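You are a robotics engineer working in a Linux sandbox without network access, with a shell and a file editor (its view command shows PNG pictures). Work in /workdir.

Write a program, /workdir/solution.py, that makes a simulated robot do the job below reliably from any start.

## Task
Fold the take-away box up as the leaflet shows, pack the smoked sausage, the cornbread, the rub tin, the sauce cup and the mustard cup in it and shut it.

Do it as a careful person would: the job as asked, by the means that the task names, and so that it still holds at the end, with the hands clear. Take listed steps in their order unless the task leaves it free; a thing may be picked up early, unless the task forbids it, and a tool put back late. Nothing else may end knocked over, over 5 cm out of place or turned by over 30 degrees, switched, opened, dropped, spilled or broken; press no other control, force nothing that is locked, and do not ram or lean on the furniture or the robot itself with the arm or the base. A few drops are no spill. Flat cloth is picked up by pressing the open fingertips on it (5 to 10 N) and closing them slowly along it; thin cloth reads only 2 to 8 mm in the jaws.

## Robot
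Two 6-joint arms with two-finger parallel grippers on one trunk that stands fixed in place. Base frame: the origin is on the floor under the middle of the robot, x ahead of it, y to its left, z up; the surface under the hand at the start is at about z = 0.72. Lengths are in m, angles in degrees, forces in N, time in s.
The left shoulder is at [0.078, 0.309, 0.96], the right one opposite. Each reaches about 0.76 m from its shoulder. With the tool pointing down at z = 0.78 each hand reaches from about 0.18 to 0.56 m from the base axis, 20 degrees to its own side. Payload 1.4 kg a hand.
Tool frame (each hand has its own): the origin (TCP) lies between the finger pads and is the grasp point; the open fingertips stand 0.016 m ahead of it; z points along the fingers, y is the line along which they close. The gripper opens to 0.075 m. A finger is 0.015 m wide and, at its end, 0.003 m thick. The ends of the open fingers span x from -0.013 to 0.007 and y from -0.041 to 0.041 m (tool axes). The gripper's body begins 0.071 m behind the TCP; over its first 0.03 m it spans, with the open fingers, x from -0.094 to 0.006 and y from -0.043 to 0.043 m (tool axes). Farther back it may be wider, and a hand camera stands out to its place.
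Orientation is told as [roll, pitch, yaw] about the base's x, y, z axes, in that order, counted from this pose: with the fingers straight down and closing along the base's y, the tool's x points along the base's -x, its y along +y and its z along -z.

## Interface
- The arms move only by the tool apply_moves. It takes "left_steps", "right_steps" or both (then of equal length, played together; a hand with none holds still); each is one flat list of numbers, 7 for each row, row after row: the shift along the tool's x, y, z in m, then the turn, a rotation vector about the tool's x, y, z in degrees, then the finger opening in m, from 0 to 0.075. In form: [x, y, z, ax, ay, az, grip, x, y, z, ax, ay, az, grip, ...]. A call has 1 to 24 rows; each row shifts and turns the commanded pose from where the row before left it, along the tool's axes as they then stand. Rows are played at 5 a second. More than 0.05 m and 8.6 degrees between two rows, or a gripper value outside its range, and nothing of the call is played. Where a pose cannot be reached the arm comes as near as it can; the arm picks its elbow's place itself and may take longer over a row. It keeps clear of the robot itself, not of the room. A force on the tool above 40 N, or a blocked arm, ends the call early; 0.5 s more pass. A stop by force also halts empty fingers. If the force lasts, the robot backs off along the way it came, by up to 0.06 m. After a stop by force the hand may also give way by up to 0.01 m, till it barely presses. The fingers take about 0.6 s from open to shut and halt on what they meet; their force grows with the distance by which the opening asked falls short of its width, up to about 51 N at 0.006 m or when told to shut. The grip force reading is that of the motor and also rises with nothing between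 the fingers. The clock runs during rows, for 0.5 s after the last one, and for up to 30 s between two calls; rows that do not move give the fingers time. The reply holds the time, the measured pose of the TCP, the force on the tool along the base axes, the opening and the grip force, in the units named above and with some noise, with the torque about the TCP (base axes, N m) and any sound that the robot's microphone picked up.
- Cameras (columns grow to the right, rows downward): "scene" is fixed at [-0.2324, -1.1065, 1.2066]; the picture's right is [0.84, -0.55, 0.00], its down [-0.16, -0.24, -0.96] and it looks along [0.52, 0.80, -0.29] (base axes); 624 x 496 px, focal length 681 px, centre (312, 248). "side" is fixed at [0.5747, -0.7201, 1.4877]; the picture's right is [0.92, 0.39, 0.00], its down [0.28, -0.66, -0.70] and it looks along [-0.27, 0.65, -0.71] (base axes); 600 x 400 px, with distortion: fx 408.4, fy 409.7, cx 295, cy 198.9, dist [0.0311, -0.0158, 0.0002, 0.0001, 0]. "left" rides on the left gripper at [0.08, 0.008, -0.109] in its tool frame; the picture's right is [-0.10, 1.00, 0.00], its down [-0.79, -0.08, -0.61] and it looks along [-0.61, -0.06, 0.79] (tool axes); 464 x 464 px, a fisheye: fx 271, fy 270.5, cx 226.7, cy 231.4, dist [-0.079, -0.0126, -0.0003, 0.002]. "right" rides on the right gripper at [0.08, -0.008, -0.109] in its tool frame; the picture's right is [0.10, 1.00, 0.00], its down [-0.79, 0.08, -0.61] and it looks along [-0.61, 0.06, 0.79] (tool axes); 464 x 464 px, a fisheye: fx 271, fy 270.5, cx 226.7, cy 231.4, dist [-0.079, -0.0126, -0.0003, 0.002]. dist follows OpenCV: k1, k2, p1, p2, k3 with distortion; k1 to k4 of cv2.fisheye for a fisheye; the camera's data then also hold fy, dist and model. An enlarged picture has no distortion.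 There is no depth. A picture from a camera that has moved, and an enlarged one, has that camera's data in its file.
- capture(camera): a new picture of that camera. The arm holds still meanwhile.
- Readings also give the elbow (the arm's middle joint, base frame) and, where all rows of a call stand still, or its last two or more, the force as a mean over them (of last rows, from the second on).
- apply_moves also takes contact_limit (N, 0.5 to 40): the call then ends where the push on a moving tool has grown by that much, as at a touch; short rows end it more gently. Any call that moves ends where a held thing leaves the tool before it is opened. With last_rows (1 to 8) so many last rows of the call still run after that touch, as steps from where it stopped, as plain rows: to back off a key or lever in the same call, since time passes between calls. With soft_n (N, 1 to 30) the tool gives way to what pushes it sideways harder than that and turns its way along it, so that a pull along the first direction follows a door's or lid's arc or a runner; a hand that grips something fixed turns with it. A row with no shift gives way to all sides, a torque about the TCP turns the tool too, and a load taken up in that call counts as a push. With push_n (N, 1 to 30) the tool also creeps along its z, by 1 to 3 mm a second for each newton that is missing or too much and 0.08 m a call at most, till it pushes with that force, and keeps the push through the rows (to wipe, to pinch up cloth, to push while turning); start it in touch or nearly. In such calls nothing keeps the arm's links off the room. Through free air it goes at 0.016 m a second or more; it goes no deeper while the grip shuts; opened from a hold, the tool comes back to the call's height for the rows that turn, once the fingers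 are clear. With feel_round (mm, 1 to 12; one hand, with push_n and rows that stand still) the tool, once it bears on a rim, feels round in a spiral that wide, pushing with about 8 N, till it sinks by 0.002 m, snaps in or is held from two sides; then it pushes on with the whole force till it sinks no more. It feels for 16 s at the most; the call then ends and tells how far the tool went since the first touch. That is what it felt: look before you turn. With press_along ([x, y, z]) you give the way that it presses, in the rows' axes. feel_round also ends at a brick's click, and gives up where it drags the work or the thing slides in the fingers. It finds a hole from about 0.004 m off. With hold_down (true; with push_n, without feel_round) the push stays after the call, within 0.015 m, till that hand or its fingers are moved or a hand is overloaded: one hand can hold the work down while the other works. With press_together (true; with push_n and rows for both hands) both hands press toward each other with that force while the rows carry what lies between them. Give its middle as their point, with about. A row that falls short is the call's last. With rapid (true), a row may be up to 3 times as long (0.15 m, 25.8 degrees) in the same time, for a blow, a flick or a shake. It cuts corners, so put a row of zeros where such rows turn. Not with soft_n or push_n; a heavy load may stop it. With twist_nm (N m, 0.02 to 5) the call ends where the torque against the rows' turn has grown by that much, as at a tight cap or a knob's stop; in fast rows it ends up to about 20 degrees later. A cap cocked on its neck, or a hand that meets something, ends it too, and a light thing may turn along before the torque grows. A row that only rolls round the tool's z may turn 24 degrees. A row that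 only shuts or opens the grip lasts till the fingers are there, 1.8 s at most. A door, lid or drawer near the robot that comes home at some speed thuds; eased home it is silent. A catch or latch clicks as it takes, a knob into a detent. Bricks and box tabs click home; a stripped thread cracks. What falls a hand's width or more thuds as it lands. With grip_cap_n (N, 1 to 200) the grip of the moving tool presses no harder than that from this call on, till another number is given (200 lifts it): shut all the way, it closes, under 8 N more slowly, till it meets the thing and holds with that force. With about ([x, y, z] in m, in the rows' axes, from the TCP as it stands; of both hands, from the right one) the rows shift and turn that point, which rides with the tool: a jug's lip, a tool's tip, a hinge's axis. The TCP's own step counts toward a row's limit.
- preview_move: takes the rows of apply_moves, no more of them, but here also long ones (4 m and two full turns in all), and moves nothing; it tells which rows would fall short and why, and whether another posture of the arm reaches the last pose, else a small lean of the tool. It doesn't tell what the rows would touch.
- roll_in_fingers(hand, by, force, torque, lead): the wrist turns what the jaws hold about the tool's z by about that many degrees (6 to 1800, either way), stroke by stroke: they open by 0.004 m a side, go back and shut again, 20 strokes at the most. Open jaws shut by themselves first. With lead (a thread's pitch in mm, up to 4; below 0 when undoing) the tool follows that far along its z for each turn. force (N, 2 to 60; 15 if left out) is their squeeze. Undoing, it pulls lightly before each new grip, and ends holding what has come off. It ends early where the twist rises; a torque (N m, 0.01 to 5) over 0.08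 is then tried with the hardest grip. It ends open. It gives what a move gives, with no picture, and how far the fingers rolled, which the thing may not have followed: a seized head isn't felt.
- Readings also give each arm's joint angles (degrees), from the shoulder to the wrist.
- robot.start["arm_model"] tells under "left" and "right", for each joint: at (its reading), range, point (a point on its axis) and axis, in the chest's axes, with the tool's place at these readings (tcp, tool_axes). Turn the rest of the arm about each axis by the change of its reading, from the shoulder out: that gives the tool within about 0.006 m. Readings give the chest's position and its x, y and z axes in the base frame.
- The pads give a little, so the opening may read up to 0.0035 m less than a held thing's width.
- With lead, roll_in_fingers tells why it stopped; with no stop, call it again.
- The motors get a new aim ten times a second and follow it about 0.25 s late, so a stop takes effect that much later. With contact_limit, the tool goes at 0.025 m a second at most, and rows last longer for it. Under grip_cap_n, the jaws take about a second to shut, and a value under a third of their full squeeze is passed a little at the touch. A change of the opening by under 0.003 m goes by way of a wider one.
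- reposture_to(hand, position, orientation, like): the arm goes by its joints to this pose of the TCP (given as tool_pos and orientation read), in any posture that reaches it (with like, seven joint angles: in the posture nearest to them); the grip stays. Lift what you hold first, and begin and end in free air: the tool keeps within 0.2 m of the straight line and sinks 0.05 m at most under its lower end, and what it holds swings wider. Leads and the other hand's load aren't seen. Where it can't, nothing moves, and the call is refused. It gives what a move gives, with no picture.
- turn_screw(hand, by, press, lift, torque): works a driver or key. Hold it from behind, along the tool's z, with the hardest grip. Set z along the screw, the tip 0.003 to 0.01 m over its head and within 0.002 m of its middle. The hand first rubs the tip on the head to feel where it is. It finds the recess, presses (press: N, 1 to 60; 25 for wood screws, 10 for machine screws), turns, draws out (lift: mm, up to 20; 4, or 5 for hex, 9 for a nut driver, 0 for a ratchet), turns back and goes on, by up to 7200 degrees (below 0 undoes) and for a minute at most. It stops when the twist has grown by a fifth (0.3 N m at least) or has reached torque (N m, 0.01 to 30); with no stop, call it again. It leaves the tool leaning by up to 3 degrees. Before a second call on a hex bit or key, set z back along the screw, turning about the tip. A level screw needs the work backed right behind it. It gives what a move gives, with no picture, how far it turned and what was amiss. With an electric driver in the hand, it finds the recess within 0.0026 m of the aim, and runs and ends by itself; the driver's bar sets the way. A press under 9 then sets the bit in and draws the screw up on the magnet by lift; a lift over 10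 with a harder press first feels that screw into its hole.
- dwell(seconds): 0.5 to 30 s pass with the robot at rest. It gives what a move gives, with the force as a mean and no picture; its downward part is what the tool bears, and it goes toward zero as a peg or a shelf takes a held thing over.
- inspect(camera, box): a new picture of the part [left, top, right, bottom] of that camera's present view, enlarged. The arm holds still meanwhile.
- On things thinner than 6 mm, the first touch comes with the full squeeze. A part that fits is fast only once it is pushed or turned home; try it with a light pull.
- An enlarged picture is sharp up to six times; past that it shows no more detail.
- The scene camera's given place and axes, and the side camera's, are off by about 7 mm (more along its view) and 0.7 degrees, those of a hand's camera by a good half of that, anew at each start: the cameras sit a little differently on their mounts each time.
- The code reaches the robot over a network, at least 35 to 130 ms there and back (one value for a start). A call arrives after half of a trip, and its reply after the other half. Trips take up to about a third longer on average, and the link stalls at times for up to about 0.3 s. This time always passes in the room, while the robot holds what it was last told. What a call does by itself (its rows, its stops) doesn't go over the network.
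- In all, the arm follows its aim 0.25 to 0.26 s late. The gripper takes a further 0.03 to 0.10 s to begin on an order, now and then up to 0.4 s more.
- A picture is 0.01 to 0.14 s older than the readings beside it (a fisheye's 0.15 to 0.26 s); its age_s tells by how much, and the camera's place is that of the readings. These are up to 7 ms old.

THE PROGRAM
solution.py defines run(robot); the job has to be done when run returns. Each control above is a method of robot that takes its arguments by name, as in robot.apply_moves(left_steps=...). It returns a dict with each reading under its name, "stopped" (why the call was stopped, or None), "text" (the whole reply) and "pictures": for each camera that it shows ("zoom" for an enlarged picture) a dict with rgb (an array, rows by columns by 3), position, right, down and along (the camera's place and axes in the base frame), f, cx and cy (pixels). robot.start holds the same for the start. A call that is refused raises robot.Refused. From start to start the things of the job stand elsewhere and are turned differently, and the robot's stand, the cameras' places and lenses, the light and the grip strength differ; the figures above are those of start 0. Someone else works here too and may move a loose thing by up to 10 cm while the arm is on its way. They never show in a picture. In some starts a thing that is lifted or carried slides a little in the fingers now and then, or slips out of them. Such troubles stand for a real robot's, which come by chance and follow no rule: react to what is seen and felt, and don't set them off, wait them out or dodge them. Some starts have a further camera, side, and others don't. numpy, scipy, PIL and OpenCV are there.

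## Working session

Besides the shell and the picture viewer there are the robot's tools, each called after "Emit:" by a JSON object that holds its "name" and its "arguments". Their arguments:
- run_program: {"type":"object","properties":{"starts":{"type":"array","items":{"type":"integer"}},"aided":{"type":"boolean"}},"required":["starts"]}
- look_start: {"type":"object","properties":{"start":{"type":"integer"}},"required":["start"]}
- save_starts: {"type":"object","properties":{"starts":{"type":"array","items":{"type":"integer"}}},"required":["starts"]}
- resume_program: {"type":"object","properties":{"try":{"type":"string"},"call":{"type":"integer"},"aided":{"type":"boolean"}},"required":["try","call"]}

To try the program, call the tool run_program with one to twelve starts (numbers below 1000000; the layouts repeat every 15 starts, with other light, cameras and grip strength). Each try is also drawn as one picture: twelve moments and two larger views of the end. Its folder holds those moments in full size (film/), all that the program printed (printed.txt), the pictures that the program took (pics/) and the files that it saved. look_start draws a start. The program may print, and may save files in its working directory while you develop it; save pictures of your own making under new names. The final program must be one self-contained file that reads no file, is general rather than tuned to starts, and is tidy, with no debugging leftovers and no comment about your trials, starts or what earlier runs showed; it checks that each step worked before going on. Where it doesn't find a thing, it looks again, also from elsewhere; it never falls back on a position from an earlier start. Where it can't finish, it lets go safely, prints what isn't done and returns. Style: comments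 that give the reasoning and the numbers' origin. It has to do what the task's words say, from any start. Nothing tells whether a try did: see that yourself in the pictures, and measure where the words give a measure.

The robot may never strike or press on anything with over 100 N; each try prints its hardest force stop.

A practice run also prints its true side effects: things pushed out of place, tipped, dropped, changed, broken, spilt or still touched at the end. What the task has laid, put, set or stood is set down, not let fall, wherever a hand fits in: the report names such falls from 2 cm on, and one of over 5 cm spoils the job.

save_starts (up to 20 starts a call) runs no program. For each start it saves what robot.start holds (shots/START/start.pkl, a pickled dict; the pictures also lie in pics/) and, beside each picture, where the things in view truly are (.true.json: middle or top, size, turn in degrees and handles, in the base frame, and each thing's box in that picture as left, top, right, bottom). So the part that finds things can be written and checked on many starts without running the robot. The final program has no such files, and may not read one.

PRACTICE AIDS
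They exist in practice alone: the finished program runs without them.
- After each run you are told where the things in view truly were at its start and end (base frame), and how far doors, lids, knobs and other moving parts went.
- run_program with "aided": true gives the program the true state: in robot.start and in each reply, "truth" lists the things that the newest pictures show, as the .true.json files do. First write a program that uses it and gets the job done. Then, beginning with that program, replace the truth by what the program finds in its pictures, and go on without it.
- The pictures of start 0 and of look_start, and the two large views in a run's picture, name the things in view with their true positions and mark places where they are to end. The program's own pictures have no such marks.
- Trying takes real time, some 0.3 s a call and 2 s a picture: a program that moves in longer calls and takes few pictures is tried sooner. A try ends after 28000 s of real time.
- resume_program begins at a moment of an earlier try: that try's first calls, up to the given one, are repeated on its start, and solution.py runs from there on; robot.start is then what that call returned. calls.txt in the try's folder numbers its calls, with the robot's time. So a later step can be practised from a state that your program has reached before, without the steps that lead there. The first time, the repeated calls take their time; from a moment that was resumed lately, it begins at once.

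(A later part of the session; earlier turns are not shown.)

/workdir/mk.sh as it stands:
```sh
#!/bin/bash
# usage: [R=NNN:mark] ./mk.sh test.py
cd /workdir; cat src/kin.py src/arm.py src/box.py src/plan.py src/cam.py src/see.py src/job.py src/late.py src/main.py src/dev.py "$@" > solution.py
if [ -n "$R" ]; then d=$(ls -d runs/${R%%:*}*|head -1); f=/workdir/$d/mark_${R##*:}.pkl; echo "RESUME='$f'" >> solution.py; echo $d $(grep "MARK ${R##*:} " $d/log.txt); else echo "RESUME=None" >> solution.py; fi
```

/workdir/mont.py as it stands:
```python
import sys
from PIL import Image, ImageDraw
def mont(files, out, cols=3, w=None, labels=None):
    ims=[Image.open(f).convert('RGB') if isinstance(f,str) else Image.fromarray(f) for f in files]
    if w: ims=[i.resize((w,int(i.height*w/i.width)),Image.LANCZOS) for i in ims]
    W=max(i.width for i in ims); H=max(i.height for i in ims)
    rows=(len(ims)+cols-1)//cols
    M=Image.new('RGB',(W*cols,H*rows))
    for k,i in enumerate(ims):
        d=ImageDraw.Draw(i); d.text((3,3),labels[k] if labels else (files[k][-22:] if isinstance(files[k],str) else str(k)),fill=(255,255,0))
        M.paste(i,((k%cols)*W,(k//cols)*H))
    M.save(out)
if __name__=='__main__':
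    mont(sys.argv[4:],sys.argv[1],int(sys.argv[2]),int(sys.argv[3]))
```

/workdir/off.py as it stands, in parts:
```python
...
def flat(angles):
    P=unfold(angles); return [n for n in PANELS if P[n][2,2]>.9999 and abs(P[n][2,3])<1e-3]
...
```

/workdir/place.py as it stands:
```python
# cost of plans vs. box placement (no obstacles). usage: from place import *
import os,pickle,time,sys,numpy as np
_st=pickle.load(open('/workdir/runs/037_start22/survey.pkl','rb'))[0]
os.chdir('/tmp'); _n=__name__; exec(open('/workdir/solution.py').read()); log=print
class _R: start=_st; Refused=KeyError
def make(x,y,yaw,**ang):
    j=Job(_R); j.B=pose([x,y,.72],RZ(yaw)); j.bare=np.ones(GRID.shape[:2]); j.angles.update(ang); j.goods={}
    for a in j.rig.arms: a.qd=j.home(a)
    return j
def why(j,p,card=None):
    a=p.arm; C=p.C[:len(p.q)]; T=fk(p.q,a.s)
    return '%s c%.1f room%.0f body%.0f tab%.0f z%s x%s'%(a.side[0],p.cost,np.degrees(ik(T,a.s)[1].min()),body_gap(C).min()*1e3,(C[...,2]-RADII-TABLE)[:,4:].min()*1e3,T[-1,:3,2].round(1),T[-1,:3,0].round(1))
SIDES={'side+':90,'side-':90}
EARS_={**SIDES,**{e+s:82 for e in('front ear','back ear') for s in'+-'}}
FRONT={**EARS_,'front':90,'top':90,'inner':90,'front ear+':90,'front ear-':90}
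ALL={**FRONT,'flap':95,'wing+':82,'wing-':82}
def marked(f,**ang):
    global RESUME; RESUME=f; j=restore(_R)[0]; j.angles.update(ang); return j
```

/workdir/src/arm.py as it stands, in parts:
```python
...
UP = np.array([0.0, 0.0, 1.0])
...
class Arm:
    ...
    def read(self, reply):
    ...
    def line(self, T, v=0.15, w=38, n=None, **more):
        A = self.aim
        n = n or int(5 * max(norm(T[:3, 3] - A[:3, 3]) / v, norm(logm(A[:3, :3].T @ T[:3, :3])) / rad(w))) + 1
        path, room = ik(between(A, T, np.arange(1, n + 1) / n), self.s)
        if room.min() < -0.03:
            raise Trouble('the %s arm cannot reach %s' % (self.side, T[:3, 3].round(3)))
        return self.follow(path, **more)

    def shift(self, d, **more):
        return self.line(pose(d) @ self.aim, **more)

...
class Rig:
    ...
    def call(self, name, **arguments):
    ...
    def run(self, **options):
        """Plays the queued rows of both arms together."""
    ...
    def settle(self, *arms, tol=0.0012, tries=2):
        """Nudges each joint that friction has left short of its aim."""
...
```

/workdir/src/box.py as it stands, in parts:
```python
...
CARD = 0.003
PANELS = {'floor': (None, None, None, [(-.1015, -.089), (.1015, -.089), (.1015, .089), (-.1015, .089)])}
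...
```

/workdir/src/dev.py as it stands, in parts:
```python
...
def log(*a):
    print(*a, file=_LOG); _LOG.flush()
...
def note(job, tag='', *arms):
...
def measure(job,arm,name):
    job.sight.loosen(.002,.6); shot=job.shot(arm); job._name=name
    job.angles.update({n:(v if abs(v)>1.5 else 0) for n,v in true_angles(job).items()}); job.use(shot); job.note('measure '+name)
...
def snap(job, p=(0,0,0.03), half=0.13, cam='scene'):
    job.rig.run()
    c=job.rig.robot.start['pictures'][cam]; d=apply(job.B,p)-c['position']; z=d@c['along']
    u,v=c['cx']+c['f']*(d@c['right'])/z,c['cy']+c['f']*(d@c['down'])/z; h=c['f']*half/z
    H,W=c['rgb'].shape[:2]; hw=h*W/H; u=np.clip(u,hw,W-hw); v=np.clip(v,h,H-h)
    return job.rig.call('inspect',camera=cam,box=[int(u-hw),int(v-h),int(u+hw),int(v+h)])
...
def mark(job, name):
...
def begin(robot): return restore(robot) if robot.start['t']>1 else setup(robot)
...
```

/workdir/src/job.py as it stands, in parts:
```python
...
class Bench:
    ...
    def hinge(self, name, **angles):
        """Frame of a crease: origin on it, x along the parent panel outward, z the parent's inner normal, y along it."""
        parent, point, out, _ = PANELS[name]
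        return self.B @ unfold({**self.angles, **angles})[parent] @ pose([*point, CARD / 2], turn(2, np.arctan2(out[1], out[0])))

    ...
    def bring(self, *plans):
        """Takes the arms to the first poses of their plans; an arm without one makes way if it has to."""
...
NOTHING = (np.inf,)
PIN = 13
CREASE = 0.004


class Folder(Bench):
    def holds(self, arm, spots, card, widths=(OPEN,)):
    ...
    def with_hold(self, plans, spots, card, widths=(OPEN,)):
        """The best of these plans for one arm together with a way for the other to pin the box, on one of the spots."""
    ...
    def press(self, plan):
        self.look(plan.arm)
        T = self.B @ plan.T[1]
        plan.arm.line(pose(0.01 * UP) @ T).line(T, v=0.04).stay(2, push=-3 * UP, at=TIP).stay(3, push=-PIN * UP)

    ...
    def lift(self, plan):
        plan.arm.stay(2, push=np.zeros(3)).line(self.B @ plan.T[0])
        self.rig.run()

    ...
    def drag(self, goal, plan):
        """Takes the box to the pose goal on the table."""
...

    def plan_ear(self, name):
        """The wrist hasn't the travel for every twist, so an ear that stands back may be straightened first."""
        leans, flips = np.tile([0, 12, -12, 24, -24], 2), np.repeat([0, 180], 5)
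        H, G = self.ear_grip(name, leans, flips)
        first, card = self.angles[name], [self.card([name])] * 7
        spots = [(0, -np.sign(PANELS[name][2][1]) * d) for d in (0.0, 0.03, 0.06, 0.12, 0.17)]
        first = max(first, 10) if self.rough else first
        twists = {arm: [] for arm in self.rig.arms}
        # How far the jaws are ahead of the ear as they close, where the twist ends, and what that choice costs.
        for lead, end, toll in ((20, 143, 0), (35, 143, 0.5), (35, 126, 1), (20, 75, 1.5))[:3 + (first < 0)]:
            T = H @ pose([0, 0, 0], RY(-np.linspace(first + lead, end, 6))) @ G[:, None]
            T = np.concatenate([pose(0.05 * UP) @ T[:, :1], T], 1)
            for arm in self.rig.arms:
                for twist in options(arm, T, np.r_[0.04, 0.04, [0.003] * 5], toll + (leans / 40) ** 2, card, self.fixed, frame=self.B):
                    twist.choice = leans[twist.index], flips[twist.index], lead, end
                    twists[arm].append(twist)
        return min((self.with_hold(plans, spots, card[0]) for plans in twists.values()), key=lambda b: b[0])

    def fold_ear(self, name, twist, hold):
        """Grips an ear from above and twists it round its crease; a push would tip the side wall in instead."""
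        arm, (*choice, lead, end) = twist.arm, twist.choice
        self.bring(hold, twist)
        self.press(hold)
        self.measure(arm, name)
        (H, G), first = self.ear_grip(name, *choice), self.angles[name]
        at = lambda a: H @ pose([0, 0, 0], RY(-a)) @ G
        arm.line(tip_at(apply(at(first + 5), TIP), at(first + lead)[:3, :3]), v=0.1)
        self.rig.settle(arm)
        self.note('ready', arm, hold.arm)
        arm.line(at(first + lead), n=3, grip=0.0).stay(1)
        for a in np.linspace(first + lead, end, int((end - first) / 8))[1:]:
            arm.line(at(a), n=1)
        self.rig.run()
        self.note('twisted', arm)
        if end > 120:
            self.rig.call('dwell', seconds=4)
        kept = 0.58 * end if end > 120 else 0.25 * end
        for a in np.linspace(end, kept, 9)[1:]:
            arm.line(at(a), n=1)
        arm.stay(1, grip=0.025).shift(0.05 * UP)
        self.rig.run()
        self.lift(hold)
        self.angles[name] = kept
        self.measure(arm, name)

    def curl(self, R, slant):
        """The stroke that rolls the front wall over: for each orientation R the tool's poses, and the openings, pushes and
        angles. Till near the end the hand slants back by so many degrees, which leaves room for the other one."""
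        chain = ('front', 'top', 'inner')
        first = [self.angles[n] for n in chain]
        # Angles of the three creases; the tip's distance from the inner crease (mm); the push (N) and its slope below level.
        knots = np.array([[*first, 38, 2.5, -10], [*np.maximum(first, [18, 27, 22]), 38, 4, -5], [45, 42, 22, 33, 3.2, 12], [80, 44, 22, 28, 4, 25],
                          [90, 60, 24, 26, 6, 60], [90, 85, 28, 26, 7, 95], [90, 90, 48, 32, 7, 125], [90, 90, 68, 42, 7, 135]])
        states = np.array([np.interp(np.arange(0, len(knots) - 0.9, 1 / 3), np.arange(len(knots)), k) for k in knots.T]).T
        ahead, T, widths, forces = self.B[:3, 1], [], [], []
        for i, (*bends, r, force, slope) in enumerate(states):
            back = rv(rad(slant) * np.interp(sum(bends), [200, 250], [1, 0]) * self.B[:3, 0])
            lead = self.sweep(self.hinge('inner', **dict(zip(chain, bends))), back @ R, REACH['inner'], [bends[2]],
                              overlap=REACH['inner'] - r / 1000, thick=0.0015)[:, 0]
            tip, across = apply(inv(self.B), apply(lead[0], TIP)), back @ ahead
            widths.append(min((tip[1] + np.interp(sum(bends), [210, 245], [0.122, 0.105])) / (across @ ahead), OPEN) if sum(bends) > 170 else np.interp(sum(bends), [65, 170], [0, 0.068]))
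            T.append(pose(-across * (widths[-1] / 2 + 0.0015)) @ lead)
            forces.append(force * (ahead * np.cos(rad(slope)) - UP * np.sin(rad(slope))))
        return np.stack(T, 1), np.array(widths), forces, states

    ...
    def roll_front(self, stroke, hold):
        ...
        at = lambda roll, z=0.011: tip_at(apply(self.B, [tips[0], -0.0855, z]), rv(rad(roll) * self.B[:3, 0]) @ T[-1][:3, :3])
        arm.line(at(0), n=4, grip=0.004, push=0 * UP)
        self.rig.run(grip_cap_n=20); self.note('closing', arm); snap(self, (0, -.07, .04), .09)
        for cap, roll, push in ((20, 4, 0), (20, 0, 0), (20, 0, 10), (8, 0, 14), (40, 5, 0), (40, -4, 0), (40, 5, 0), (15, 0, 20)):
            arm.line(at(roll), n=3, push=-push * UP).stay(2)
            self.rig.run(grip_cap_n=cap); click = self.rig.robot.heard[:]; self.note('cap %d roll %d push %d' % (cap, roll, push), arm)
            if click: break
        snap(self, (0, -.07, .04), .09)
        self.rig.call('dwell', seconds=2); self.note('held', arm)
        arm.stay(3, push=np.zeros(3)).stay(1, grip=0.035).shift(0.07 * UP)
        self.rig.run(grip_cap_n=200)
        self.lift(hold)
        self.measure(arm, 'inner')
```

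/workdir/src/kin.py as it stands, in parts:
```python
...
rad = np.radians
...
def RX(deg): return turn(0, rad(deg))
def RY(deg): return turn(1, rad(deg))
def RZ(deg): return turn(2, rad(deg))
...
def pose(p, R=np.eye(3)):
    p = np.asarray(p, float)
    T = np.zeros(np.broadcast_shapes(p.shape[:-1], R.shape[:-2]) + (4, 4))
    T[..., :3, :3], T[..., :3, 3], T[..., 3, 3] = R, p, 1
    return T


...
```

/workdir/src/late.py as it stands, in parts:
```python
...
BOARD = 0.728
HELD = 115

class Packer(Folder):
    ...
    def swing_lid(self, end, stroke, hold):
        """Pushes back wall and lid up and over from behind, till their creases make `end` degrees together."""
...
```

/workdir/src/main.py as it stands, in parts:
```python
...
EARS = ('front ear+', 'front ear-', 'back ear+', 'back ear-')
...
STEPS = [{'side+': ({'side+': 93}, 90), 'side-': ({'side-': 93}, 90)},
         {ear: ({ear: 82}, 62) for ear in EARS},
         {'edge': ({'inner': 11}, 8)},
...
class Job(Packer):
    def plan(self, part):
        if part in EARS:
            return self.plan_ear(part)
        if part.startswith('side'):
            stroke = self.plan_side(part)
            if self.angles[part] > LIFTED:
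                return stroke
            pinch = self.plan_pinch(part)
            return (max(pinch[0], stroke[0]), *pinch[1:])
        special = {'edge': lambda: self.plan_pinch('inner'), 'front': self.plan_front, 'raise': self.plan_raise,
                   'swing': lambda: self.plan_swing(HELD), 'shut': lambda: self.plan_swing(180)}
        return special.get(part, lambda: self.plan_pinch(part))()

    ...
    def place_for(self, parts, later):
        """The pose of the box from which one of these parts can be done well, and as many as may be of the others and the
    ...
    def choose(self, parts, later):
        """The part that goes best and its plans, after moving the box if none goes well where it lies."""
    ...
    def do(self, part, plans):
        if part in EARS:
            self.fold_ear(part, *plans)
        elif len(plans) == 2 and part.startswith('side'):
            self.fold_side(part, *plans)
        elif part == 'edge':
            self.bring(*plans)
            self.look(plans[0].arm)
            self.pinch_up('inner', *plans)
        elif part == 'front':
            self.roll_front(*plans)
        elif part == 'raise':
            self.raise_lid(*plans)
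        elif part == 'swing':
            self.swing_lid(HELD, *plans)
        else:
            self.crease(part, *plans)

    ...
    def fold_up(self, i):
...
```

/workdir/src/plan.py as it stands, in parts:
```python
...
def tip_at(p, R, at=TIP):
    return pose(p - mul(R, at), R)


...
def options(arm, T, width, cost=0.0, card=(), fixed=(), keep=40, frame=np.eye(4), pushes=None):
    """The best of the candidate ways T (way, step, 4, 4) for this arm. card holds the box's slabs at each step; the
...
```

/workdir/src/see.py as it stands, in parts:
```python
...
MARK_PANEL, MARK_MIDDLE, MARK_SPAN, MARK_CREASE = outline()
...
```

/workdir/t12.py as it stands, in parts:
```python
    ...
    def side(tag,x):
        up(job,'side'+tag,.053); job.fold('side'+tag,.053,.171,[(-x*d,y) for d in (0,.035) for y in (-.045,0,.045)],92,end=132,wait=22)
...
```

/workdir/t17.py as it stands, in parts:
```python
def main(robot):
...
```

View /workdir/runs/056_start20/film.png

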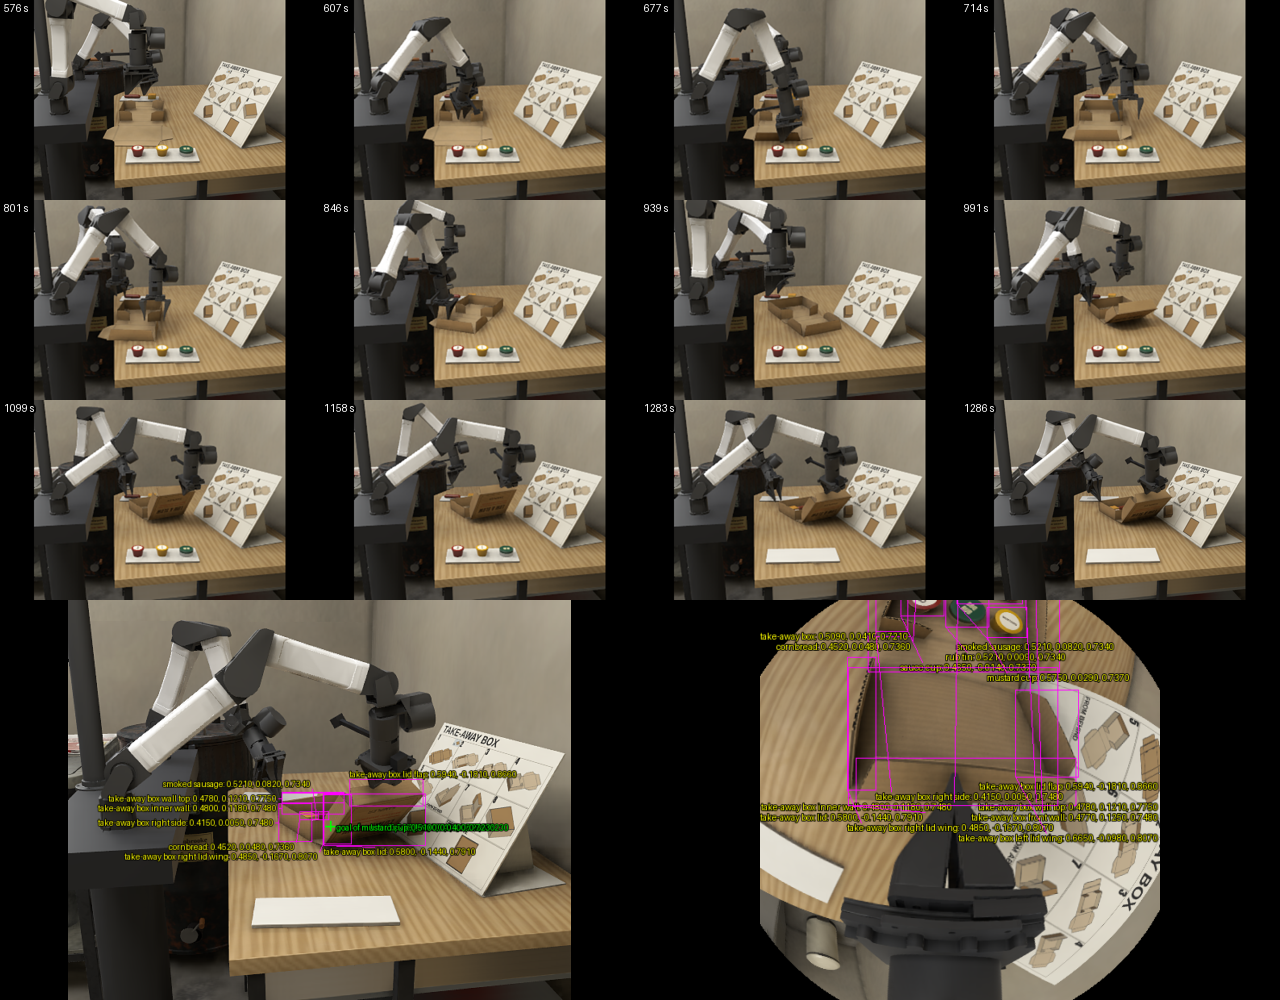

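```bash
cd /workdir && grep -h "frontE" runs/052_start20/log.txt runs/055_start20/log.txt | cut -c1-200 | tail -12; python3 - <<'E'
s=open('src/job.py').read()
old=s[s.index("    def curl(self, R, slant):"):]
new='''    def tuck_poses(self, name, R, angles):
        """Tool poses (one row of them for each orientation R, in the ear's crease frame) and openings at which one finger
        has pushed the ear round to these angles, 42 mm from its crease, while the other backs the side wall."""
        H, a = self.hinge(name), rad(angles)
        x = 0.042 * np.cos(a) + 0.0075 + CARD / 2 * np.sin(a)
        z = 0.042 * np.sin(a) - CARD / 2 * np.cos(a) - 0.006 * np.clip(3 * np.cos(a), 0, 1)
        widths = np.where(angles < 90, 0.045, z + CARD / 2)
        return H @ tip_at(np.c_[x, 0 * a + 0.006 * np.sign(H[2, 1]), z - widths / 2], R[:, None]), widths

    def plan_tuck(self, name):
        up = np.sign(self.hinge(name)[2, 1])
        leans = np.array([(along, across) for along in (0, 15, -15, 30, -30) for across in (0, 10, -10)])
        R = np.concatenate([RZ(leans[:, 0]) @ RY(twist) @ RX(90 * up + leans[:, 1]) @ RZ(flip) for flip in (0, 180) for twist in (0, 20, -20)])
        T, widths = self.tuck_poses(name, R, np.linspace(max(self.angles[name], TWISTED) - 25, TUCK[name[:-1]], 5))
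        T, card = np.concatenate([pose(0.05 * UP) @ T[:, :1], T], 1), self.card([name, PANELS[name][0]])
        cost = np.tile(((leans / [40, 15]) ** 2).sum(1), 6) + np.tile(np.repeat([0, 0.7, 0.7], len(leans)), 2)
        best = NOTHING
        for arm in self.rig.arms:
            tucks = options(arm, T, np.r_[widths[0], widths], cost, [card] * 6, self.fixed, frame=self.B)
            for tuck in tucks:
                tuck.choice = R[tuck.index]
            best = min(best, self.with_hold(tucks, self.ear_spots(name), self.card()), key=lambda b: b[0])
        return best

    def tuck_ear(self, name, tuck, hold):
        """Pushes a creased ear on and closes the jaws over it and its wall, so that it stays square."""
        arm, end = tuck.arm, TUCK[name[:-1]]
        self.bring(hold, tuck)
        self.press(hold)
        self.measure(arm, name)
        first, kept = self.angles[name], 0.6 * (end - 8)
        end += 1.5 * np.clip(kept - first, 0, 6) * (first > kept - 12)
        angles = np.r_[np.linspace(first - 25, end, int((end - first) / 10) + 4), np.linspace(end, kept - 15, 6)]
        (T,), widths = self.tuck_poses(name, tuck.choice[None], angles)
        arm.line(T[0], v=0.1)
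        self.rig.settle(arm)
        for U, width in zip(T[1:-6], widths[1:]):
            arm.line(U, n=1, grip=width)
        self.rig.run()
        self.note('tucked', arm)
        self.rig.call('dwell', seconds=4)
        for U, width in zip(T[-5:], widths[-5:]):
            arm.line(U, n=1, grip=width)
        arm.shift(0.05 * UP)
        self.rig.run()
        self.lift(hold)
        self.angles[name] = kept
        self.measure(arm, name)

'''
s=s.replace(old,new+old)
s=s.replace("        spots = [(0, -np.sign(PANELS[name][2][1]) * d) for d in (0.0, 0.03, 0.06, 0.12, 0.17)]\n","        spots = self.ear_spots(name)\n")
s=s.replace("    def plan_ear(self, name):","    def ear_spots(self, name):\n        return [(0, -np.sign(PANELS[name][2][1]) * d) for d in (0.0, 0.03, 0.06, 0.12, 0.17) if d < 0.1 or not self.angles['front']]\n\n    def plan_ear(self, name):")
s=s.replace("((20, 143, 0), (35, 143, 0.5), (35, 126, 1), (20, 75, 1.5))[:3 + (first < 0)]","((20, 115, 0), (35, 115, 0.4), (35, 95, 0.8), (20, 75, 1.5))[:3 + (first < 0)]")
s=s.replace("""        if end > 120:
            self.rig.call('dwell', seconds=4)
        kept = 0.58 * end if end > 120 else 0.25 * end
""","""        self.rig.call('dwell', seconds=2)
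        kept = 0.55 * (end - 8) + 0.3 * min(first, 0)
""")
s=s.replace("CREASE = 0.004\n","CREASE = 0.004\nTWISTED = 35\nTUCK = {'front ear': 152, 'back ear': 161}\n")
open('src/job.py','w').write(s)
s=open('src/main.py').read()
s=s.replace("{ear: ({ear: 82}, 62) for ear in EARS}","{ear: ({ear: 88}, 87 if 'back' in ear else 82) for ear in EARS}")
s=s.replace("""            return self.plan_ear(part)
""","""            tuck = self.plan_tuck(part)
            if self.angles[part] > TWISTED:
                return tuck
            twist = self.plan_ear(part)
            return (max(twist[0], tuck[0]), *twist[1:])
""")
s=s.replace("            self.fold_ear(part, *plans)","            (self.tuck_ear if self.angles[part] > TWISTED else self.fold_ear)(part, *plans)")
open('src/main.py','w').write(s)
E
cat src/see.py
```

```text
269 t595 [85. 17. 40. 38.  3. 35.] [-0.   2.5 -1.7] l -1,-63,89 e -1,4,1 F 1,-2,2 w0 g39 | inner=19 top=45 front=78 side-=81 frontE+=88 frontE-=87 
270 t597 [46.  3. 18. 38.  0.  0.] [0. 0. 0.] l -1,-160,79 e -1,-8,1 F -1,1,0 w0 g40 | inner=9 top=22 front=36 frontE+=83 frontE-=76 
272 t599 [70. 12. 26. 19.  4. 15.] [ 0.   3.4 -0.9] l -0,-103,76 e -0,5,-1 F 1,-2,-1 w0 g40 | inner=11 top=27 front=72 frontE+=87 frontE-=85 
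273 t600 [90. 20. 30. 19.  6. 45.] [ 0.   4.2 -4.2] l 2,-70,74/2,-93,68 e 2,7,-3 F 2,-4,4 w24 g0 | inner=15 top=39 front=91 frontE+=92 frontE-=96 
274 t602 [90. 52. 30. 19.  8. 78.] [ 0.   1.6 -7.3] l 3,-62,61/3,-95,53 e 3,5,-4 F -1,-1,7 w34 g1 | top=60 inner=21 frontE+=96 side-=84 frontE-=98 
275 t603 [ 90.  85.  34.  19.   8. 108.] [ 0.  -2.6 -8.1] l 3,-65,45/4,-101,37 e 4,-1,-5 F 1,2,7 w37 g2 | top=97 front=88 inner=23 frontE+=90 frontE-=90 side-=90 
288 t619 measure inner | inner=39 top=54 front=50 frontE+=87 frontE-=87 
269 t595 [80. 44. 22. 28.  4. 25.] [-0.   3.6 -1.7] l -2,-66,80/-2,-117,67 e -2,8,3 F 2,-2,2 w53 g0 | inner=22 front=70 frontE+=87 frontE-=85 side+=86 
270 t597 [90. 60. 24. 26.  6. 60.] [-0.   3.  -5.2] l -1,-46,64/-1,-110,46 e -1,13,-0 F -0,-1,6 w66 g1 | top=64 inner=25 front=82 frontE+=89 frontE-=96 
271 t598 [90. 85. 28. 26.  7. 95.] [ 0.  -0.6 -7. ] l -0,-44,48/-0,-110,29 e -0,14,-2 F -1,2,6 w68 g2 | top=78 inner=30 frontE-=89 side+=88 
273 t600 [ 90.  90.  68.  42.   7. 135.] [ 0.  -4.9 -4.9] l 3,-66,13/3,-109,12 e 3,-2,-4 F 0,3,4 w42 g1 | front=89 inner=70 top=92 frontE+=90 
281 t611 cap 40 roll -4 push 0 l 1,-85,14 e 1,0,3 F 3,-3,0 w9 g36 | inner=107 front=90 top=74 frontE-=90 


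# ---------------------------------------------------------------- seeing the box

def outline():
    """Short pieces of the panels' edges: panel, middle, span (card to its left), and whether on the panel's crease."""
    marks = []
    for name, (_, _, _, corners) in PANELS.items():
        corners = np.c_[corners, np.full(len(corners), CARD / 2)]
        if np.cross(corners[1] - corners[0], corners[2] - corners[1])[2] < 0:
            corners = corners[::-1]
        for a, b in zip(corners, np.roll(corners, -1, 0)):
            creases = [n for n, (parent, point, out, _) in PANELS.items() if parent and name in (n, parent)
                       and max(abs(np.dot(p[:2] - point, out)) for p in (a, b)) < 1e-4]
            if norm(b - a) > 0.012 and creases in ([], [name]):
                marks += [(name, m, s, bool(creases)) for m, s in pieces(a, b, 0.018, 0.003)]
    return [np.array(column) for column in zip(*marks)]


MARK_PANEL, MARK_MIDDLE, MARK_SPAN, MARK_CREASE = outline()


def first_card(eye, X, places):
    """How far along the rays from the eye to the points X (at 1) they first meet a panel; 9 where none."""
    first = np.full(X.shape[:-1], 9.0)
    for name, T in places.items():
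        e, d = apply(inv(T), eye), (X - eye) @ T[:3, :3]
        t = (CARD / 2 - e[2]) / (d[..., 2] + 1e-12)
        corners = np.array(PANELS[name][3])
        u, v = np.roll(corners, -1, 0) - corners, (e[:2] + t[..., None] * d[..., :2])[..., None, :] - corners
        side = u[:, 0] * v[..., 1] - u[:, 1] * v[..., 0]
        first = np.where(((side > 0).all(-1) | (side < 0).all(-1)) & (t > 0), np.minimum(first, t), first)
    return first


def marks_seen(eye, angles, panels):
    """The marks of these panels that show from the eye (box frame): edges against the table, and flat creases."""
    places = unfold(angles)
    flat = MARK_CREASE & np.array([abs(angles.get(name, 0)) < 4 for name in MARK_PANEL])
    # The two creases of the front wall's top run together, and the slots and tabs blur the lines beside them.
    blurred = np.isin(MARK_PANEL, ['front', 'inner']) & (np.abs(np.abs(MARK_MIDDLE[:, 0]) - 0.055) < 0.025) & (angles.get('front', 0) < 45)
    use = np.isin(MARK_PANEL, panels) & ~blurred & ~(flat & np.isin(MARK_PANEL, ['top', 'inner']))
    T, flat = np.array([places[name] for name in MARK_PANEL[use]]), flat[use]
    middles, spans, normals = apply(T, MARK_MIDDLE[use]), mul(T[:, :3, :3], MARK_SPAN[use]), T[:, :3, 2]
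    outward = unit(np.cross(spans, normals))
    across = unit(np.cross(spans, middles - eye))
    across = np.where(flat[:, None], outward, across * np.sign((across * outward).sum(1))[:, None])
    # A cut face looks as brown as the wood, so the paleness ends with the face that is turned to the eye.
    middles = middles + CARD / 2 * normals * np.sign(((eye - middles) * normals).sum(1))[:, None]
    inner, outer, beyond = first_card(eye, middles + np.multiply.outer([-0.005, 0.004, 0.008], across), places)
    keep = np.where(flat, np.minimum(inner, outer) > 0.97, (inner < 9) & (inner > 0.9) & (np.minimum(outer, beyond) == 9))
    return middles[keep], spans[keep], across[keep], flat[keep]


def match_box(view, angles, panels, prior, reaches):
    """Aligns a view, posed in the box's frame, to the box."""
    middles, spans, across, crease = marks_seen(view.T[:3, 3], angles, panels)
    if len(middles) < 8 or (view.sample(middles[:, None], view.warm)[0] > 0.5).sum() < 8:
        return prior, 0, 0
    shown = view.sample(middles[:, None] + np.multiply.outer(across, [-reaches[0], 0, reaches[0]]).swapaxes(1, 2), view.warm)[0].max(1) > 0.5
    middles, spans, across, crease = middles[shown], spans[shown], across[shown], crease[shown]

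    def respond(X):
        pale, light, warm = (a.mean(-1) for a in view.sample(X, view.pale, view.light, view.warm))
        # A crease is a faint dark line 5 mm wide; anything much darker is a slit or a shadow.
        ridge = smooth(light, 4.5, order=2) * 20 / 0.005
        response = np.where(crease[:, None], ridge * (ridge < 16), -smooth(pale, 3.5, order=1) * 8.8 / 0.014)
        return response * (smooth(warm, 5) > 0.97)

    after, good = align(view, middles, spans, across, respond, reaches, prior)
    visible = view.sample(middles[:, None] + np.multiply.outer(across, [-0.004, 0.004]).swapaxes(1, 2), view.warm)[0].min(1) > 0.9
    return after, good.sum(), good.sum() / max(visible.sum(), 1)


CELL = 0.005
GRID = np.stack(np.broadcast_arrays(np.arange(0, 0.95, CELL)[:, None], np.arange(-0.7, 0.9, CELL), TABLE + CARD), -1)


def best_places(maps, points, weights, yaws):
    """For each turn of a pattern of points, its best place on the table: (score, [x, y, turn]). weights(R) gives
    one weight for each point and map."""
    found = []
    for yaw in yaws:
        cells = np.rint(points @ RZ(yaw)[:2, :2].T / CELL).astype(int)
        n, score = np.abs(cells).max(), 0
        for image, weight in zip(maps, weights(RZ(yaw))):
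            kernel = np.zeros((2 * n + 1, 2 * n + 1), np.float32)
            np.add.at(kernel, tuple(cells.T + n), weight)
            score = score + cv2.filter2D(image, -1, kernel, borderType=cv2.BORDER_CONSTANT)
        found.append((score.max(), np.r_[GRID.reshape(-1, 3)[score.argmax(), :2], rad(yaw)]))
    return found


def spot_blank(view):
    """Likely poses of the flat blank, best first: where its outline runs along a rise in paleness, seen from above."""
    pale, warm = view.sample(GRID, view.pale, view.warm)
    valid = cv2.erode(np.float32(warm > 0.99), np.ones((3, 3)))
    rise = [cv2.GaussianBlur(np.clip(g, -0.02, 0.02) * valid, (0, 0), 1.6) for g in np.gradient(pale)]
    middles, spans, _, crease = marks_seen(10 * UP, {}, list(PANELS))
    found = best_places(rise, middles[~crease, :2], lambda R: (np.cross(UP, spans[~crease]) @ R.T).T, range(0, 360, 3))
    peaks = [f for i, f in enumerate(found) if f[0] >= max(found[(i + j) % len(found)][0] for j in range(-3, 4))]
    return [place for _, place in sorted(peaks, key=lambda f: -f[0])[:3]]


def map_table(views):
    """The leaflet and the two boards as cuboids, and for each cell of GRID how far inside the bare table it lies."""
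    wood = white = 0
    for view in views:
        bright = view.rgb.min(-1) > 0.8 * np.median(view.rgb[..., 0][view.warm > 0]) if view.warm.any() else False
        sheet = cv2.morphologyEx(np.uint8(bright & (view.pale > 0.8)), cv2.MORPH_CLOSE, np.ones((5, 5)))
        # What is printed on the leaflet or lies on a board belongs to it.
        for rim in cv2.findContours(sheet, cv2.RETR_EXTERNAL, cv2.CHAIN_APPROX_SIMPLE)[0]:
            if cv2.contourArea(rim) < 30000:
                cv2.fillPoly(sheet, [rim], 1)
        a, b = view.sample(GRID, view.warm * (1 - sheet), np.float32(sheet))
        wood, white = wood + a, white + b
    things = []
    evidence = np.clip(white - wood, -2, 2)
    # The leaflet, 0.42 m wide, leans back by 27 degrees from its foot and is 0.29 m long; the boards are 0.1 by 0.25 m.
    for low, high, yaws, lean, half in (((0, -.21), (.04, .21), range(-60, 101, 2), 27, (.05, .215, .145)),
                                        *[((-.05, -.12), (.05, .12), range(0, 180, 3), 0, (.052, .127, .018))] * 2):
        points = np.stack(np.meshgrid(*[np.arange(a - (0.0575 if lean else 0.0175), b + 0.02, CELL) for a, b in zip(low, high)]), -1).reshape(-1, 2)
        inside = ((points > low) & (points < high)).all(1)
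        weight = np.where(inside, 1.0, -0.7 * (points[:, 0] < 0.04 if lean else 1))
        score, place = max(best_places([evidence], points, lambda R: [weight], yaws), key=lambda f: f[0])
        if score > 0.3 * inside.sum():
            foot = box_pose(place)
            things.append((foot @ pose([0, 0, 0], RY(lean)) @ pose([half[0] * bool(lean), 0, half[2]]), np.array(half)))
            local = apply(inv(foot), GRID)
            covered = (local[..., 0] > -0.01) if lean else (np.abs(local[..., :2]) < np.add(high, 0.01)).all(-1)
            evidence = np.where(covered & (np.abs(local[..., 1]) < 0.21 + local[..., 0] * bool(lean)), 0, evidence).astype(np.float32)
    bare = cv2.morphologyEx(np.uint8(wood > 0.9), cv2.MORPH_OPEN, np.ones((7, 7)))
    return things, (cv2.distanceTransform(bare, cv2.DIST_L2, 5) - cv2.distanceTransform(1 - bare, cv2.DIST_L2, 5)) * CELL


def box_pose(b):
    return pose([b[0], b[1], TABLE], turn(2, b[2]))


class Sight:
    """A Kalman filter over what the pictures tell: each arm's joint offsets, and the box's place and turn."""

    def __init__(self, arms):
        self.arms, self.mounts = arms, dict(MOUNTS)
        self.x = np.zeros(15)
        self.P = np.diag(np.r_[np.tile(rad([1.2, 1.2, 1.2, 1.5, 1.5, 2.5]), 2), 0.05, 0.05, 0.15] ** 2)

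    def joints(self, arm):
        return np.arange(6) + 6 * self.arms.index(arm)

    def camera(self, arm, qs, x=None):
        return fk(qs + (self.x if x is None else x)[self.joints(arm)], arm.s) @ self.mounts[arm.s]

    def loosen(self, shift, degrees):
        self.P[12:, 12:] += np.diag([shift, shift, rad(degrees)]) ** 2

    def weigh(self, arm, qs, picture, angles, panels, reaches, x=None):
        """What a picture makes of the state: (marks that fit, their share of those in view, new state, new covariance)."""
        x0 = self.x if x is None else x
        own = self.joints(arm)
        P = self.P.copy()
        # Play in the gears and sag leave about 0.1 degrees a joint unexplained, partly changing with the posture.
        P[own, own] += rad(0.12) ** 2
        relative = lambda x: inv(box_pose(x[12:])) @ self.camera(arm, qs, x)
        view = View(picture, relative(x0))
        J = slope(lambda x: offset(view.T, relative(x)), x0)
        noise = J[:, own] @ J[:, own].T * rad(0.1) ** 2 + np.diag([0.0004] * 3 + [0.0015] * 3) ** 2
        S = J @ P @ J.T + noise
        after, count, share = match_box(view, angles, panels, S, reaches)
        x = x0
        for _ in range(3):
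            J = slope(lambda x: offset(view.T, relative(x)), x)
            K = P @ J.T @ np.linalg.inv(J @ P @ J.T + noise)
            x = x0 + K @ (J @ (x - x0) - offset(view.T, relative(x)))
        return count, share, x, P - K @ (J @ P @ J.T + noise - after) @ K.T
```

```bash
cd /workdir && python3 - <<'E'
s=open('src/see.py').read()
s=s.replace("T, flat = np.array([places[name] for name in MARK_PANEL[use]]), flat[use]","T, flat = np.array([places[name] for name in MARK_PANEL])[use], flat[use]")
open('src/see.py','w').write(s)
E
cat > t18.py <<'E'
def main(robot):
    job,rig,L,R=begin(robot); st=job.__dict__.get('stage',0)
    def once(part):
        job.do(*job.choose([part],[])); snap(job,half=.2); job.note(part)
    def tucks():
        b=job.place_for(['raise'],[('back ear+',job.angles),('back ear-',job.angles)]); log('PLACE',b[0]); job.drag(*b[1:])
        job.fold_up(1)
    steps=[0]*6+[tucks,lambda:once('raise'),lambda:once('swing'),lambda:job.swing_lid(180,*job.choose(['shut'],[])[1])]
    for i in range(st,len(steps)):
        steps[i]()
        job.stage=i+1; mark(job,'s%d'%(i+1))
E
R=055_start20:s6 ./mk.sh t18.py; cat > tmp/p13.py <<'E'
import sys; sys.path.insert(0,'/workdir')
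from place import *
j=marked('/workdir/runs/055_start20/mark_s6.pkl')
for x,y,yaw in ((.489,.092,152),(.437,.065,198),(.40,.05,180),(.42,0.08,165),(.38,.08,200)):
    j.B=pose([x,y,.72],RZ(yaw)); o=[]
    for part in EARS[2:]:
        t=time.time(); b=j.plan(part); o.append('%s %.1f %s %.1fs'%(part,b[0],[(p.arm.side[0],round(float(p.cost),1)) for p in b[1:]],time.time()-t))
    print(x,y,yaw,*o)
j=make(.45,0,180,**SIDES)
for x,y,yaw in ((.489,.092,152),(.437,.065,198),(.40,.05,180),(.42,0.0,165),(.45,.0,180),(.5,.0,180)):
    j.B=pose([x,y,.72],RZ(yaw)); o=[]
    for part in EARS:
        t=time.time(); o.append('%s %.1f %.1f (%.1fs)'%(part,j.plan_ear(part)[0],j.plan_tuck(part)[0],time.time()-t))
    print(x,y,yaw,*o)
E
python3 tmp/p13.py
```

```text
runs/055_start20 MARK s6 434
0.489 0.092 152 back ear+ 2.0 [('r', 0.6), ('l', 1.1)] 0.3s back ear- 2.7 [('r', 1.7), ('l', 0.0)] 0.2s
0.437 0.065 198 back ear+ 0.9 [('r', 0.1), ('l', 0.1)] 0.3s back ear- 5.0 [('r', 1.7), ('l', 1.1)] 0.2s
0.4 0.05 180 back ear+ 1.7 [('r', 0.6), ('l', 1.0)] 0.4s back ear- 1.8 [('r', 1.1), ('l', 0.3)] 0.3s
0.42 0.08 165 back ear+ 1.7 [('r', 0.6), ('l', 1.0)] 0.3s back ear- 2.5 [('r', 1.5), ('l', 0.3)] 0.3s
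0.38 0.08 200 back ear+ 1.1 [('r', 0.3), ('l', 0.1)] 0.4s back ear- 2.4 [('r', 0.6), ('l', 0.3)] 0.4s
0.489 0.092 152 front ear+ 0.2 0.3 (0.4s) front ear- inf inf (0.0s) back ear+ 1.1 0.4 (0.6s) back ear- 1.4 0.8 (0.4s)
0.437 0.065 198 front ear+ 0.5 0.2 (0.9s) front ear- 0.2 0.2 (0.4s) back ear+ 0.2 0.2 (0.8s) back ear- inf 16.8 (0.1s)
0.4 0.05 180 front ear+ 0.3 0.2 (1.1s) front ear- 0.2 0.2 (0.5s) back ear+ 0.4 0.2 (0.9s) back ear- 0.3 0.3 (0.7s)
0.42 0.0 165 front ear+ 0.3 0.2 (1.0s) front ear- 0.6 0.8 (0.6s) back ear+ 0.7 0.2 (0.9s) back ear- 0.2 0.3 (0.5s)
0.45 0.0 180 front ear+ 0.3 0.2 (0.7s) front ear- 0.6 0.6 (0.5s) back ear+ 0.3 0.2 (0.8s) back ear- 0.6 0.6 (0.5s)
0.5 0.0 180 front ear+ 0.3 0.2 (0.6s) front ear- 1.6 1.5 (0.4s) back ear+ 0.3 0.2 (0.6s) back ear- 1.6 1.5 (0.4s)
```

```bash
cd /workdir && sed -i "/b=job.place_for(\['raise'\]/d" t18.py && R=055_start20:s6 ./mk.sh t18.py
```

```text
runs/055_start20 MARK s6 434
```

Emit:
{"name": "resume_program", "arguments": {"try": "runs/055_start20", "call": 434, "aided": true}}

```text
start 20: the program ran to its end; ended at 1101 s after 124 calls; force stops 0; side effects: sampler lid is still touched; picture: runs/057_start20/film.png
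truly, at the start (base frame, m): take-away box middle [0.45, -0.016, 0.721], turned -175.0 degrees; smoked sausage middle [0.361, 0.318, 0.739], turned 168.0 degrees; take-away box inside top [0.45, -0.018, 0.723], turned -175.0 degrees; cornbread middle [0.479, 0.293, 0.741], turned 78.0 degrees; rub tin middle [0.501, -0.447, 0.739], turned -97.0 degrees; sauce cup middle [0.332, -0.426, 0.742], turned -97.0 degrees; mustard cup middle [0.416, -0.437, 0.742], turned -97.0 degrees; take-away box right lid wing middle [0.352, -0.255, 0.721], turned to 0.0 degrees (shut 90.0, open 0.0); take-away box right back ear middle [0.332, -0.142, 0.721], turned to 0.0 degrees (shut 90.0, open 0.0); take-away box right front ear middle [0.313, 0.087, 0.721], turned to -0.0 degrees (shut 90.0, open 0.0); take-away box lid middle [0.469, -0.242, 0.721], turned to 0.0 degrees (shut 90.0, open 0.0); take-away box back wall middle [0.46, -0.132, 0.721], turned to -0.0 degrees (shut 90.0, open 0.0); take-away box right side middle [0.322, -0.027, 0.721], turned to 0.0 degrees (shut 90.0, open 0.0); take-away box lid flap middle [0.478, -0.347, 0.721], turned to 0.0 degrees (shut 90.0, open 0.0); take-away box front wall middle [0.44, 0.099, 0.721], turned to -0.0 degrees (shut 90.0, open 0.0); take-away box wall top middle [0.438, 0.129, 0.721], turned to -0.0 degrees (shut 90.0, open 0.0)
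truly, at the end (base frame, m): take-away box middle [0.467, 0.154, 0.739], turned 180.0 degrees; smoked sausage middle [0.36, 0.321, 0.739], turned 170.0 degrees; take-away box inside top [0.467, 0.152, 0.741], turned 180.0 degrees; cornbread middle [0.478, 0.3, 0.741], turned 80.0 degrees; rub tin middle [0.501, -0.447, 0.739], turned -97.0 degrees; sauce cup middle [0.332, -0.426, 0.742], turned -97.0 degrees; mustard cup middle [0.416, -0.437, 0.742], turned -97.0 degrees; take-away box lid middle [0.467, 0.05, 0.893], turned to 4.0 degrees (shut 90.0, open 0.0); take-away box left back ear middle [0.539, 0.08, 0.781], turned to 99.6 degrees (shut 90.0, open 0.0); take-away box left side middle [0.568, 0.159, 0.765], turned to 90.8 degrees (shut 90.0, open 0.0); take-away box lid flap middle [0.467, 0.065, 0.977], turned to 94.3 degrees (shut 90.0, open 0.0); take-away box left lid wing middle [0.563, 0.07, 0.898], turned to 93.2 degrees (shut 90.0, open 0.0); take-away box right lid wing middle [0.37, 0.071, 0.898], turned to 91.6 degrees (shut 90.0, open 0.0); take-away box back wall middle [0.467, 0.062, 0.783], turned to 69.2 degrees (shut 90.0, open 0.0); take-away box right back ear middle [0.395, 0.079, 0.781], turned to 98.3 degrees (shut 90.0, open 0.0); take-away box wall top middle [0.467, 0.249, 0.775], turned to 81.0 degrees (shut 90.0, open 0.0)
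truly, parts that move: take-away box right lid wing turns from 90 (shut) to 0 (open) degrees: 0 at the start, 0 to 91.9 on the way, 91.6 at the end; take-away box right back ear turns from 90 (shut) to 0 (open) degrees: 0 at the start, 0 to 168.7 on the way, 98.3 at the end; take-away box right front ear turns from 90 (shut) to 0 (open) degrees: -0 at the start, -0 to 89.6 on the way, 89.6 at the end; take-away box lid turns from 90 (shut) to 0 (open) degrees: 0 at the start, -6.2 to 22 on the way, 4 at the end; take-away box back wall turns from 90 (shut) to 0 (open) degrees: -0 at the start, -0.2 to 90.8 on the way, 69.2 at the end; take-away box right side turns from 90 (shut) to 0 (open) degrees: 0 at the start, 0 to 91.5 on the way, 91.4 at the end; take-away box lid flap turns from 90 (shut) to 0 (open) degrees: 0 at the start, 0 to 94.5 on the way, 94.3 at the end; take-away box front wall turns from 90 (shut) to 0 (open) degrees: -0 at the start, -0 to 89.5 on the way, 89.5 at the end
```

```bash
cd /workdir && cat last.sh && ./last.sh 70 12 4 400
```

```text
#!/bin/bash
# last log + montage (tmp/a.png) of the last N zooms
cd /workdir; date; d=$(ls -d runs/* | tail -1); cat $d/log.txt | cut -c1-230 | tail -${1:-70}; ls $d/pics/*zoom.png >/dev/null 2>&1 && python3 mont.py tmp/a.png ${3:-3} ${4:-480} $(ls $d/pics/*zoom.png | tail -${2:-6})
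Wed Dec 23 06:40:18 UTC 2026
PLAN back ear+ 2.1 ['r', 'l']
  look l 13 0.93 [-2.  0.  2.] [ 0.1  0.2 -0.6]
441 t917 measure back ear+ |  
445 t924 tucked r 98,60,37 e -0,8,2 F 0,4,1 w11 g1 | backE+=168 side+=91 
450 t934 measure back ear+ | backE+=99 
PLAN back ear- 2.5 ['r', 'l']
  look l 6 0.46 [ 4. -2.  1.] [-0.   0.2  1.9]
457 t949 measure back ear- |  
460 t955 tucked r -104,59,38/-90,56,43 e -2,3,5 F 2,5,1 w15 g11 | backE-=172 
465 t964 measure back ear- | backE-=100 side-=91 
MARK s7 465
PLAN raise 55.6 ['l', 'r']
PLACE 0.6 [0.475 0.002] -172.0
  look r 0 0.00 [0. 0. 0.] [0. 0. 0.]
475 t985 slid r 44,146,36 e 2,2,-1 F 0,-0,-2 w2 g51 |  | dB -33,83 37 z7 t1
  look r 0 0.00 [0. 0. 0.] [0. 0. 0.]
  cheat [-1. -4.]
PLAN raise 0.4 ['r', 'l']
  look l 10 1.00 [-0.  2. -0.] [-0.  -0.  -0.2]
486 t1000 hold l 101,10,34 e 0,0,-0 F 0,-0,8 w2 g51 |  | dB -3,-1 0
493 t1009 raised r -2,220,177 e -2,-1,-1 F 2,3,-1 w2 g51 l 103,10,34 e -1,-1,-1 F 2,-1,9 w2 g51 | flap=91 lid=13 | dB -1,-2 0
  look r 0 0.00 [0. 0. 0.] [0. 0. 0.]
498 t1018 measure lid | flap=94 lid=-2 | dB 1,2 -1
499 t1018 raise |  
MARK s8 499
PLAN swing 2.4 ['r', 'l']
  look l 0 0.00 [0. 0. 0.] [0. 0. 0.]
507 t1029 hold l -102,-45,30 e -1,-0,-4 F -1,-0,10 w2 g51 |  
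  look r 0 0.00 [0. 0. 0.] [0. 0. 0.]
509 t1030 measure lid |  
515 t1041 [90. 25.] r 2,38,181 e 2,1,4 F 5,3,0 w0 g37 | lid=22 
  look r 0 0.00 [0. 0. 0.] [0. 0. 0.]
  cheat [-0.  6.]
521 t1054 measure lid | lid=8 | dB -1,-6 2
522 t1054 swing |  
MARK s9 522
PLAN shut 2.1 ['r', 'l']
  look l 0 0.00 [0. 0. 0.] [0. 0. 0.]
530 t1063 hold l -98,-45,29 e 3,0,-5 F -2,0,11 w2 g51 |  | dB 3,-1 -1
  look r 0 0.00 [0. 0. 0.] [0. 0. 0.]
  cheat [-3.  1.]
532 t1064 measure lid |  
538 t1075 [82. 32.] r 4,45,180 e 4,-3,2 F 3,2,-1 w0 g38 | lid=20 
541 t1079 [90. 61.] r -0,-28,132 e -0,-2,11 F -0,1,2 w0 g38 | lid=14 back=72 | dB -6,-139 -5
543 t1080 [90. 69.] r 5,-33,108 e 5,1,3 F -0,0,2 w0 g37 | back=74 
545 t1081 [90. 78.] r 6,-36,105 e 6,4,19 F 1,3,9 w0 g37 | lid=12 back=76 
547 t1082 [90. 86.] r 7,-43,102 e 7,1,36 F 3,6,15 w0 g37 | lid=2 back=84 
549 t1083 [90. 90.] r 8,-47,101 e 8,-3,43 F 3,4,17 w0 g38 | lid=-4 back=90 
551 t1084 pressed r 11,-50,97 e 11,-6,39 F 2,8,21 w0 g38 | lid=-5 back=91 | dB 1,-2 1
552 t1095 held r 15,-53,94 e 15,-9,36 F 1,5,21 w0 g38 | lid=-6 | dB -0,-4 0
554 t1097 eased r 10,-49,101 e 10,-5,13 F 2,2,5 w0 g38 | lid=1 back=86 
  look r 0 0.00 [0. 0. 0.] [0. 0. 0.]
  cheat [-11. 150.]
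558 t1101 measure lid | lid=4 back=69 | dB -1,-4 -3 z18 t11
MARK s10 558
```

```bash
cd /workdir && sed -i 's/^HELD = 115/HELD = 142/' src/late.py && sed -i "s/TUCK = {'front ear': 152, 'back ear': 161}/TUCK = {'front ear': 146, 'back ear': 154}/" src/job.py && R=057_start20:s9 ./mk.sh t18.py && cat > tmp/p14.py <<'E'
import sys; sys.path.insert(0,'/workdir')
from place import *
j=marked('/workdir/runs/057_start20/mark_s9.pkl'); print({k:round(v) for k,v in j.angles.items()})
b=j.plan('shut'); print(b[0],why(j,b[1]),why(j,b[2]),b[2].T[1][:3,3])
E
python3 tmp/p14.py
```

```text
runs/057_start20 MARK s9 522
{'front': 90, 'top': 81, 'inner': 98, 'back': 8, 'lid': 8, 'flap': 94, 'side+': 92, 'front ear+': 90, 'back ear+': 98, 'wing+': 92, 'side-': 91, 'front ear-': 90, 'back ear-': 100, 'wing-': 93}
28.713140913639137 r c0.5 room10 body236 tab33 z[-0.   0.4 -0.9] x[-0.9  0.5  0.2] l c28.0 room45 body133 tab45 z[ 0.1 -0.7 -0.7] x[-0.1  0.7 -0.7] [ 0.1003 -0.0563  0.0458]
```

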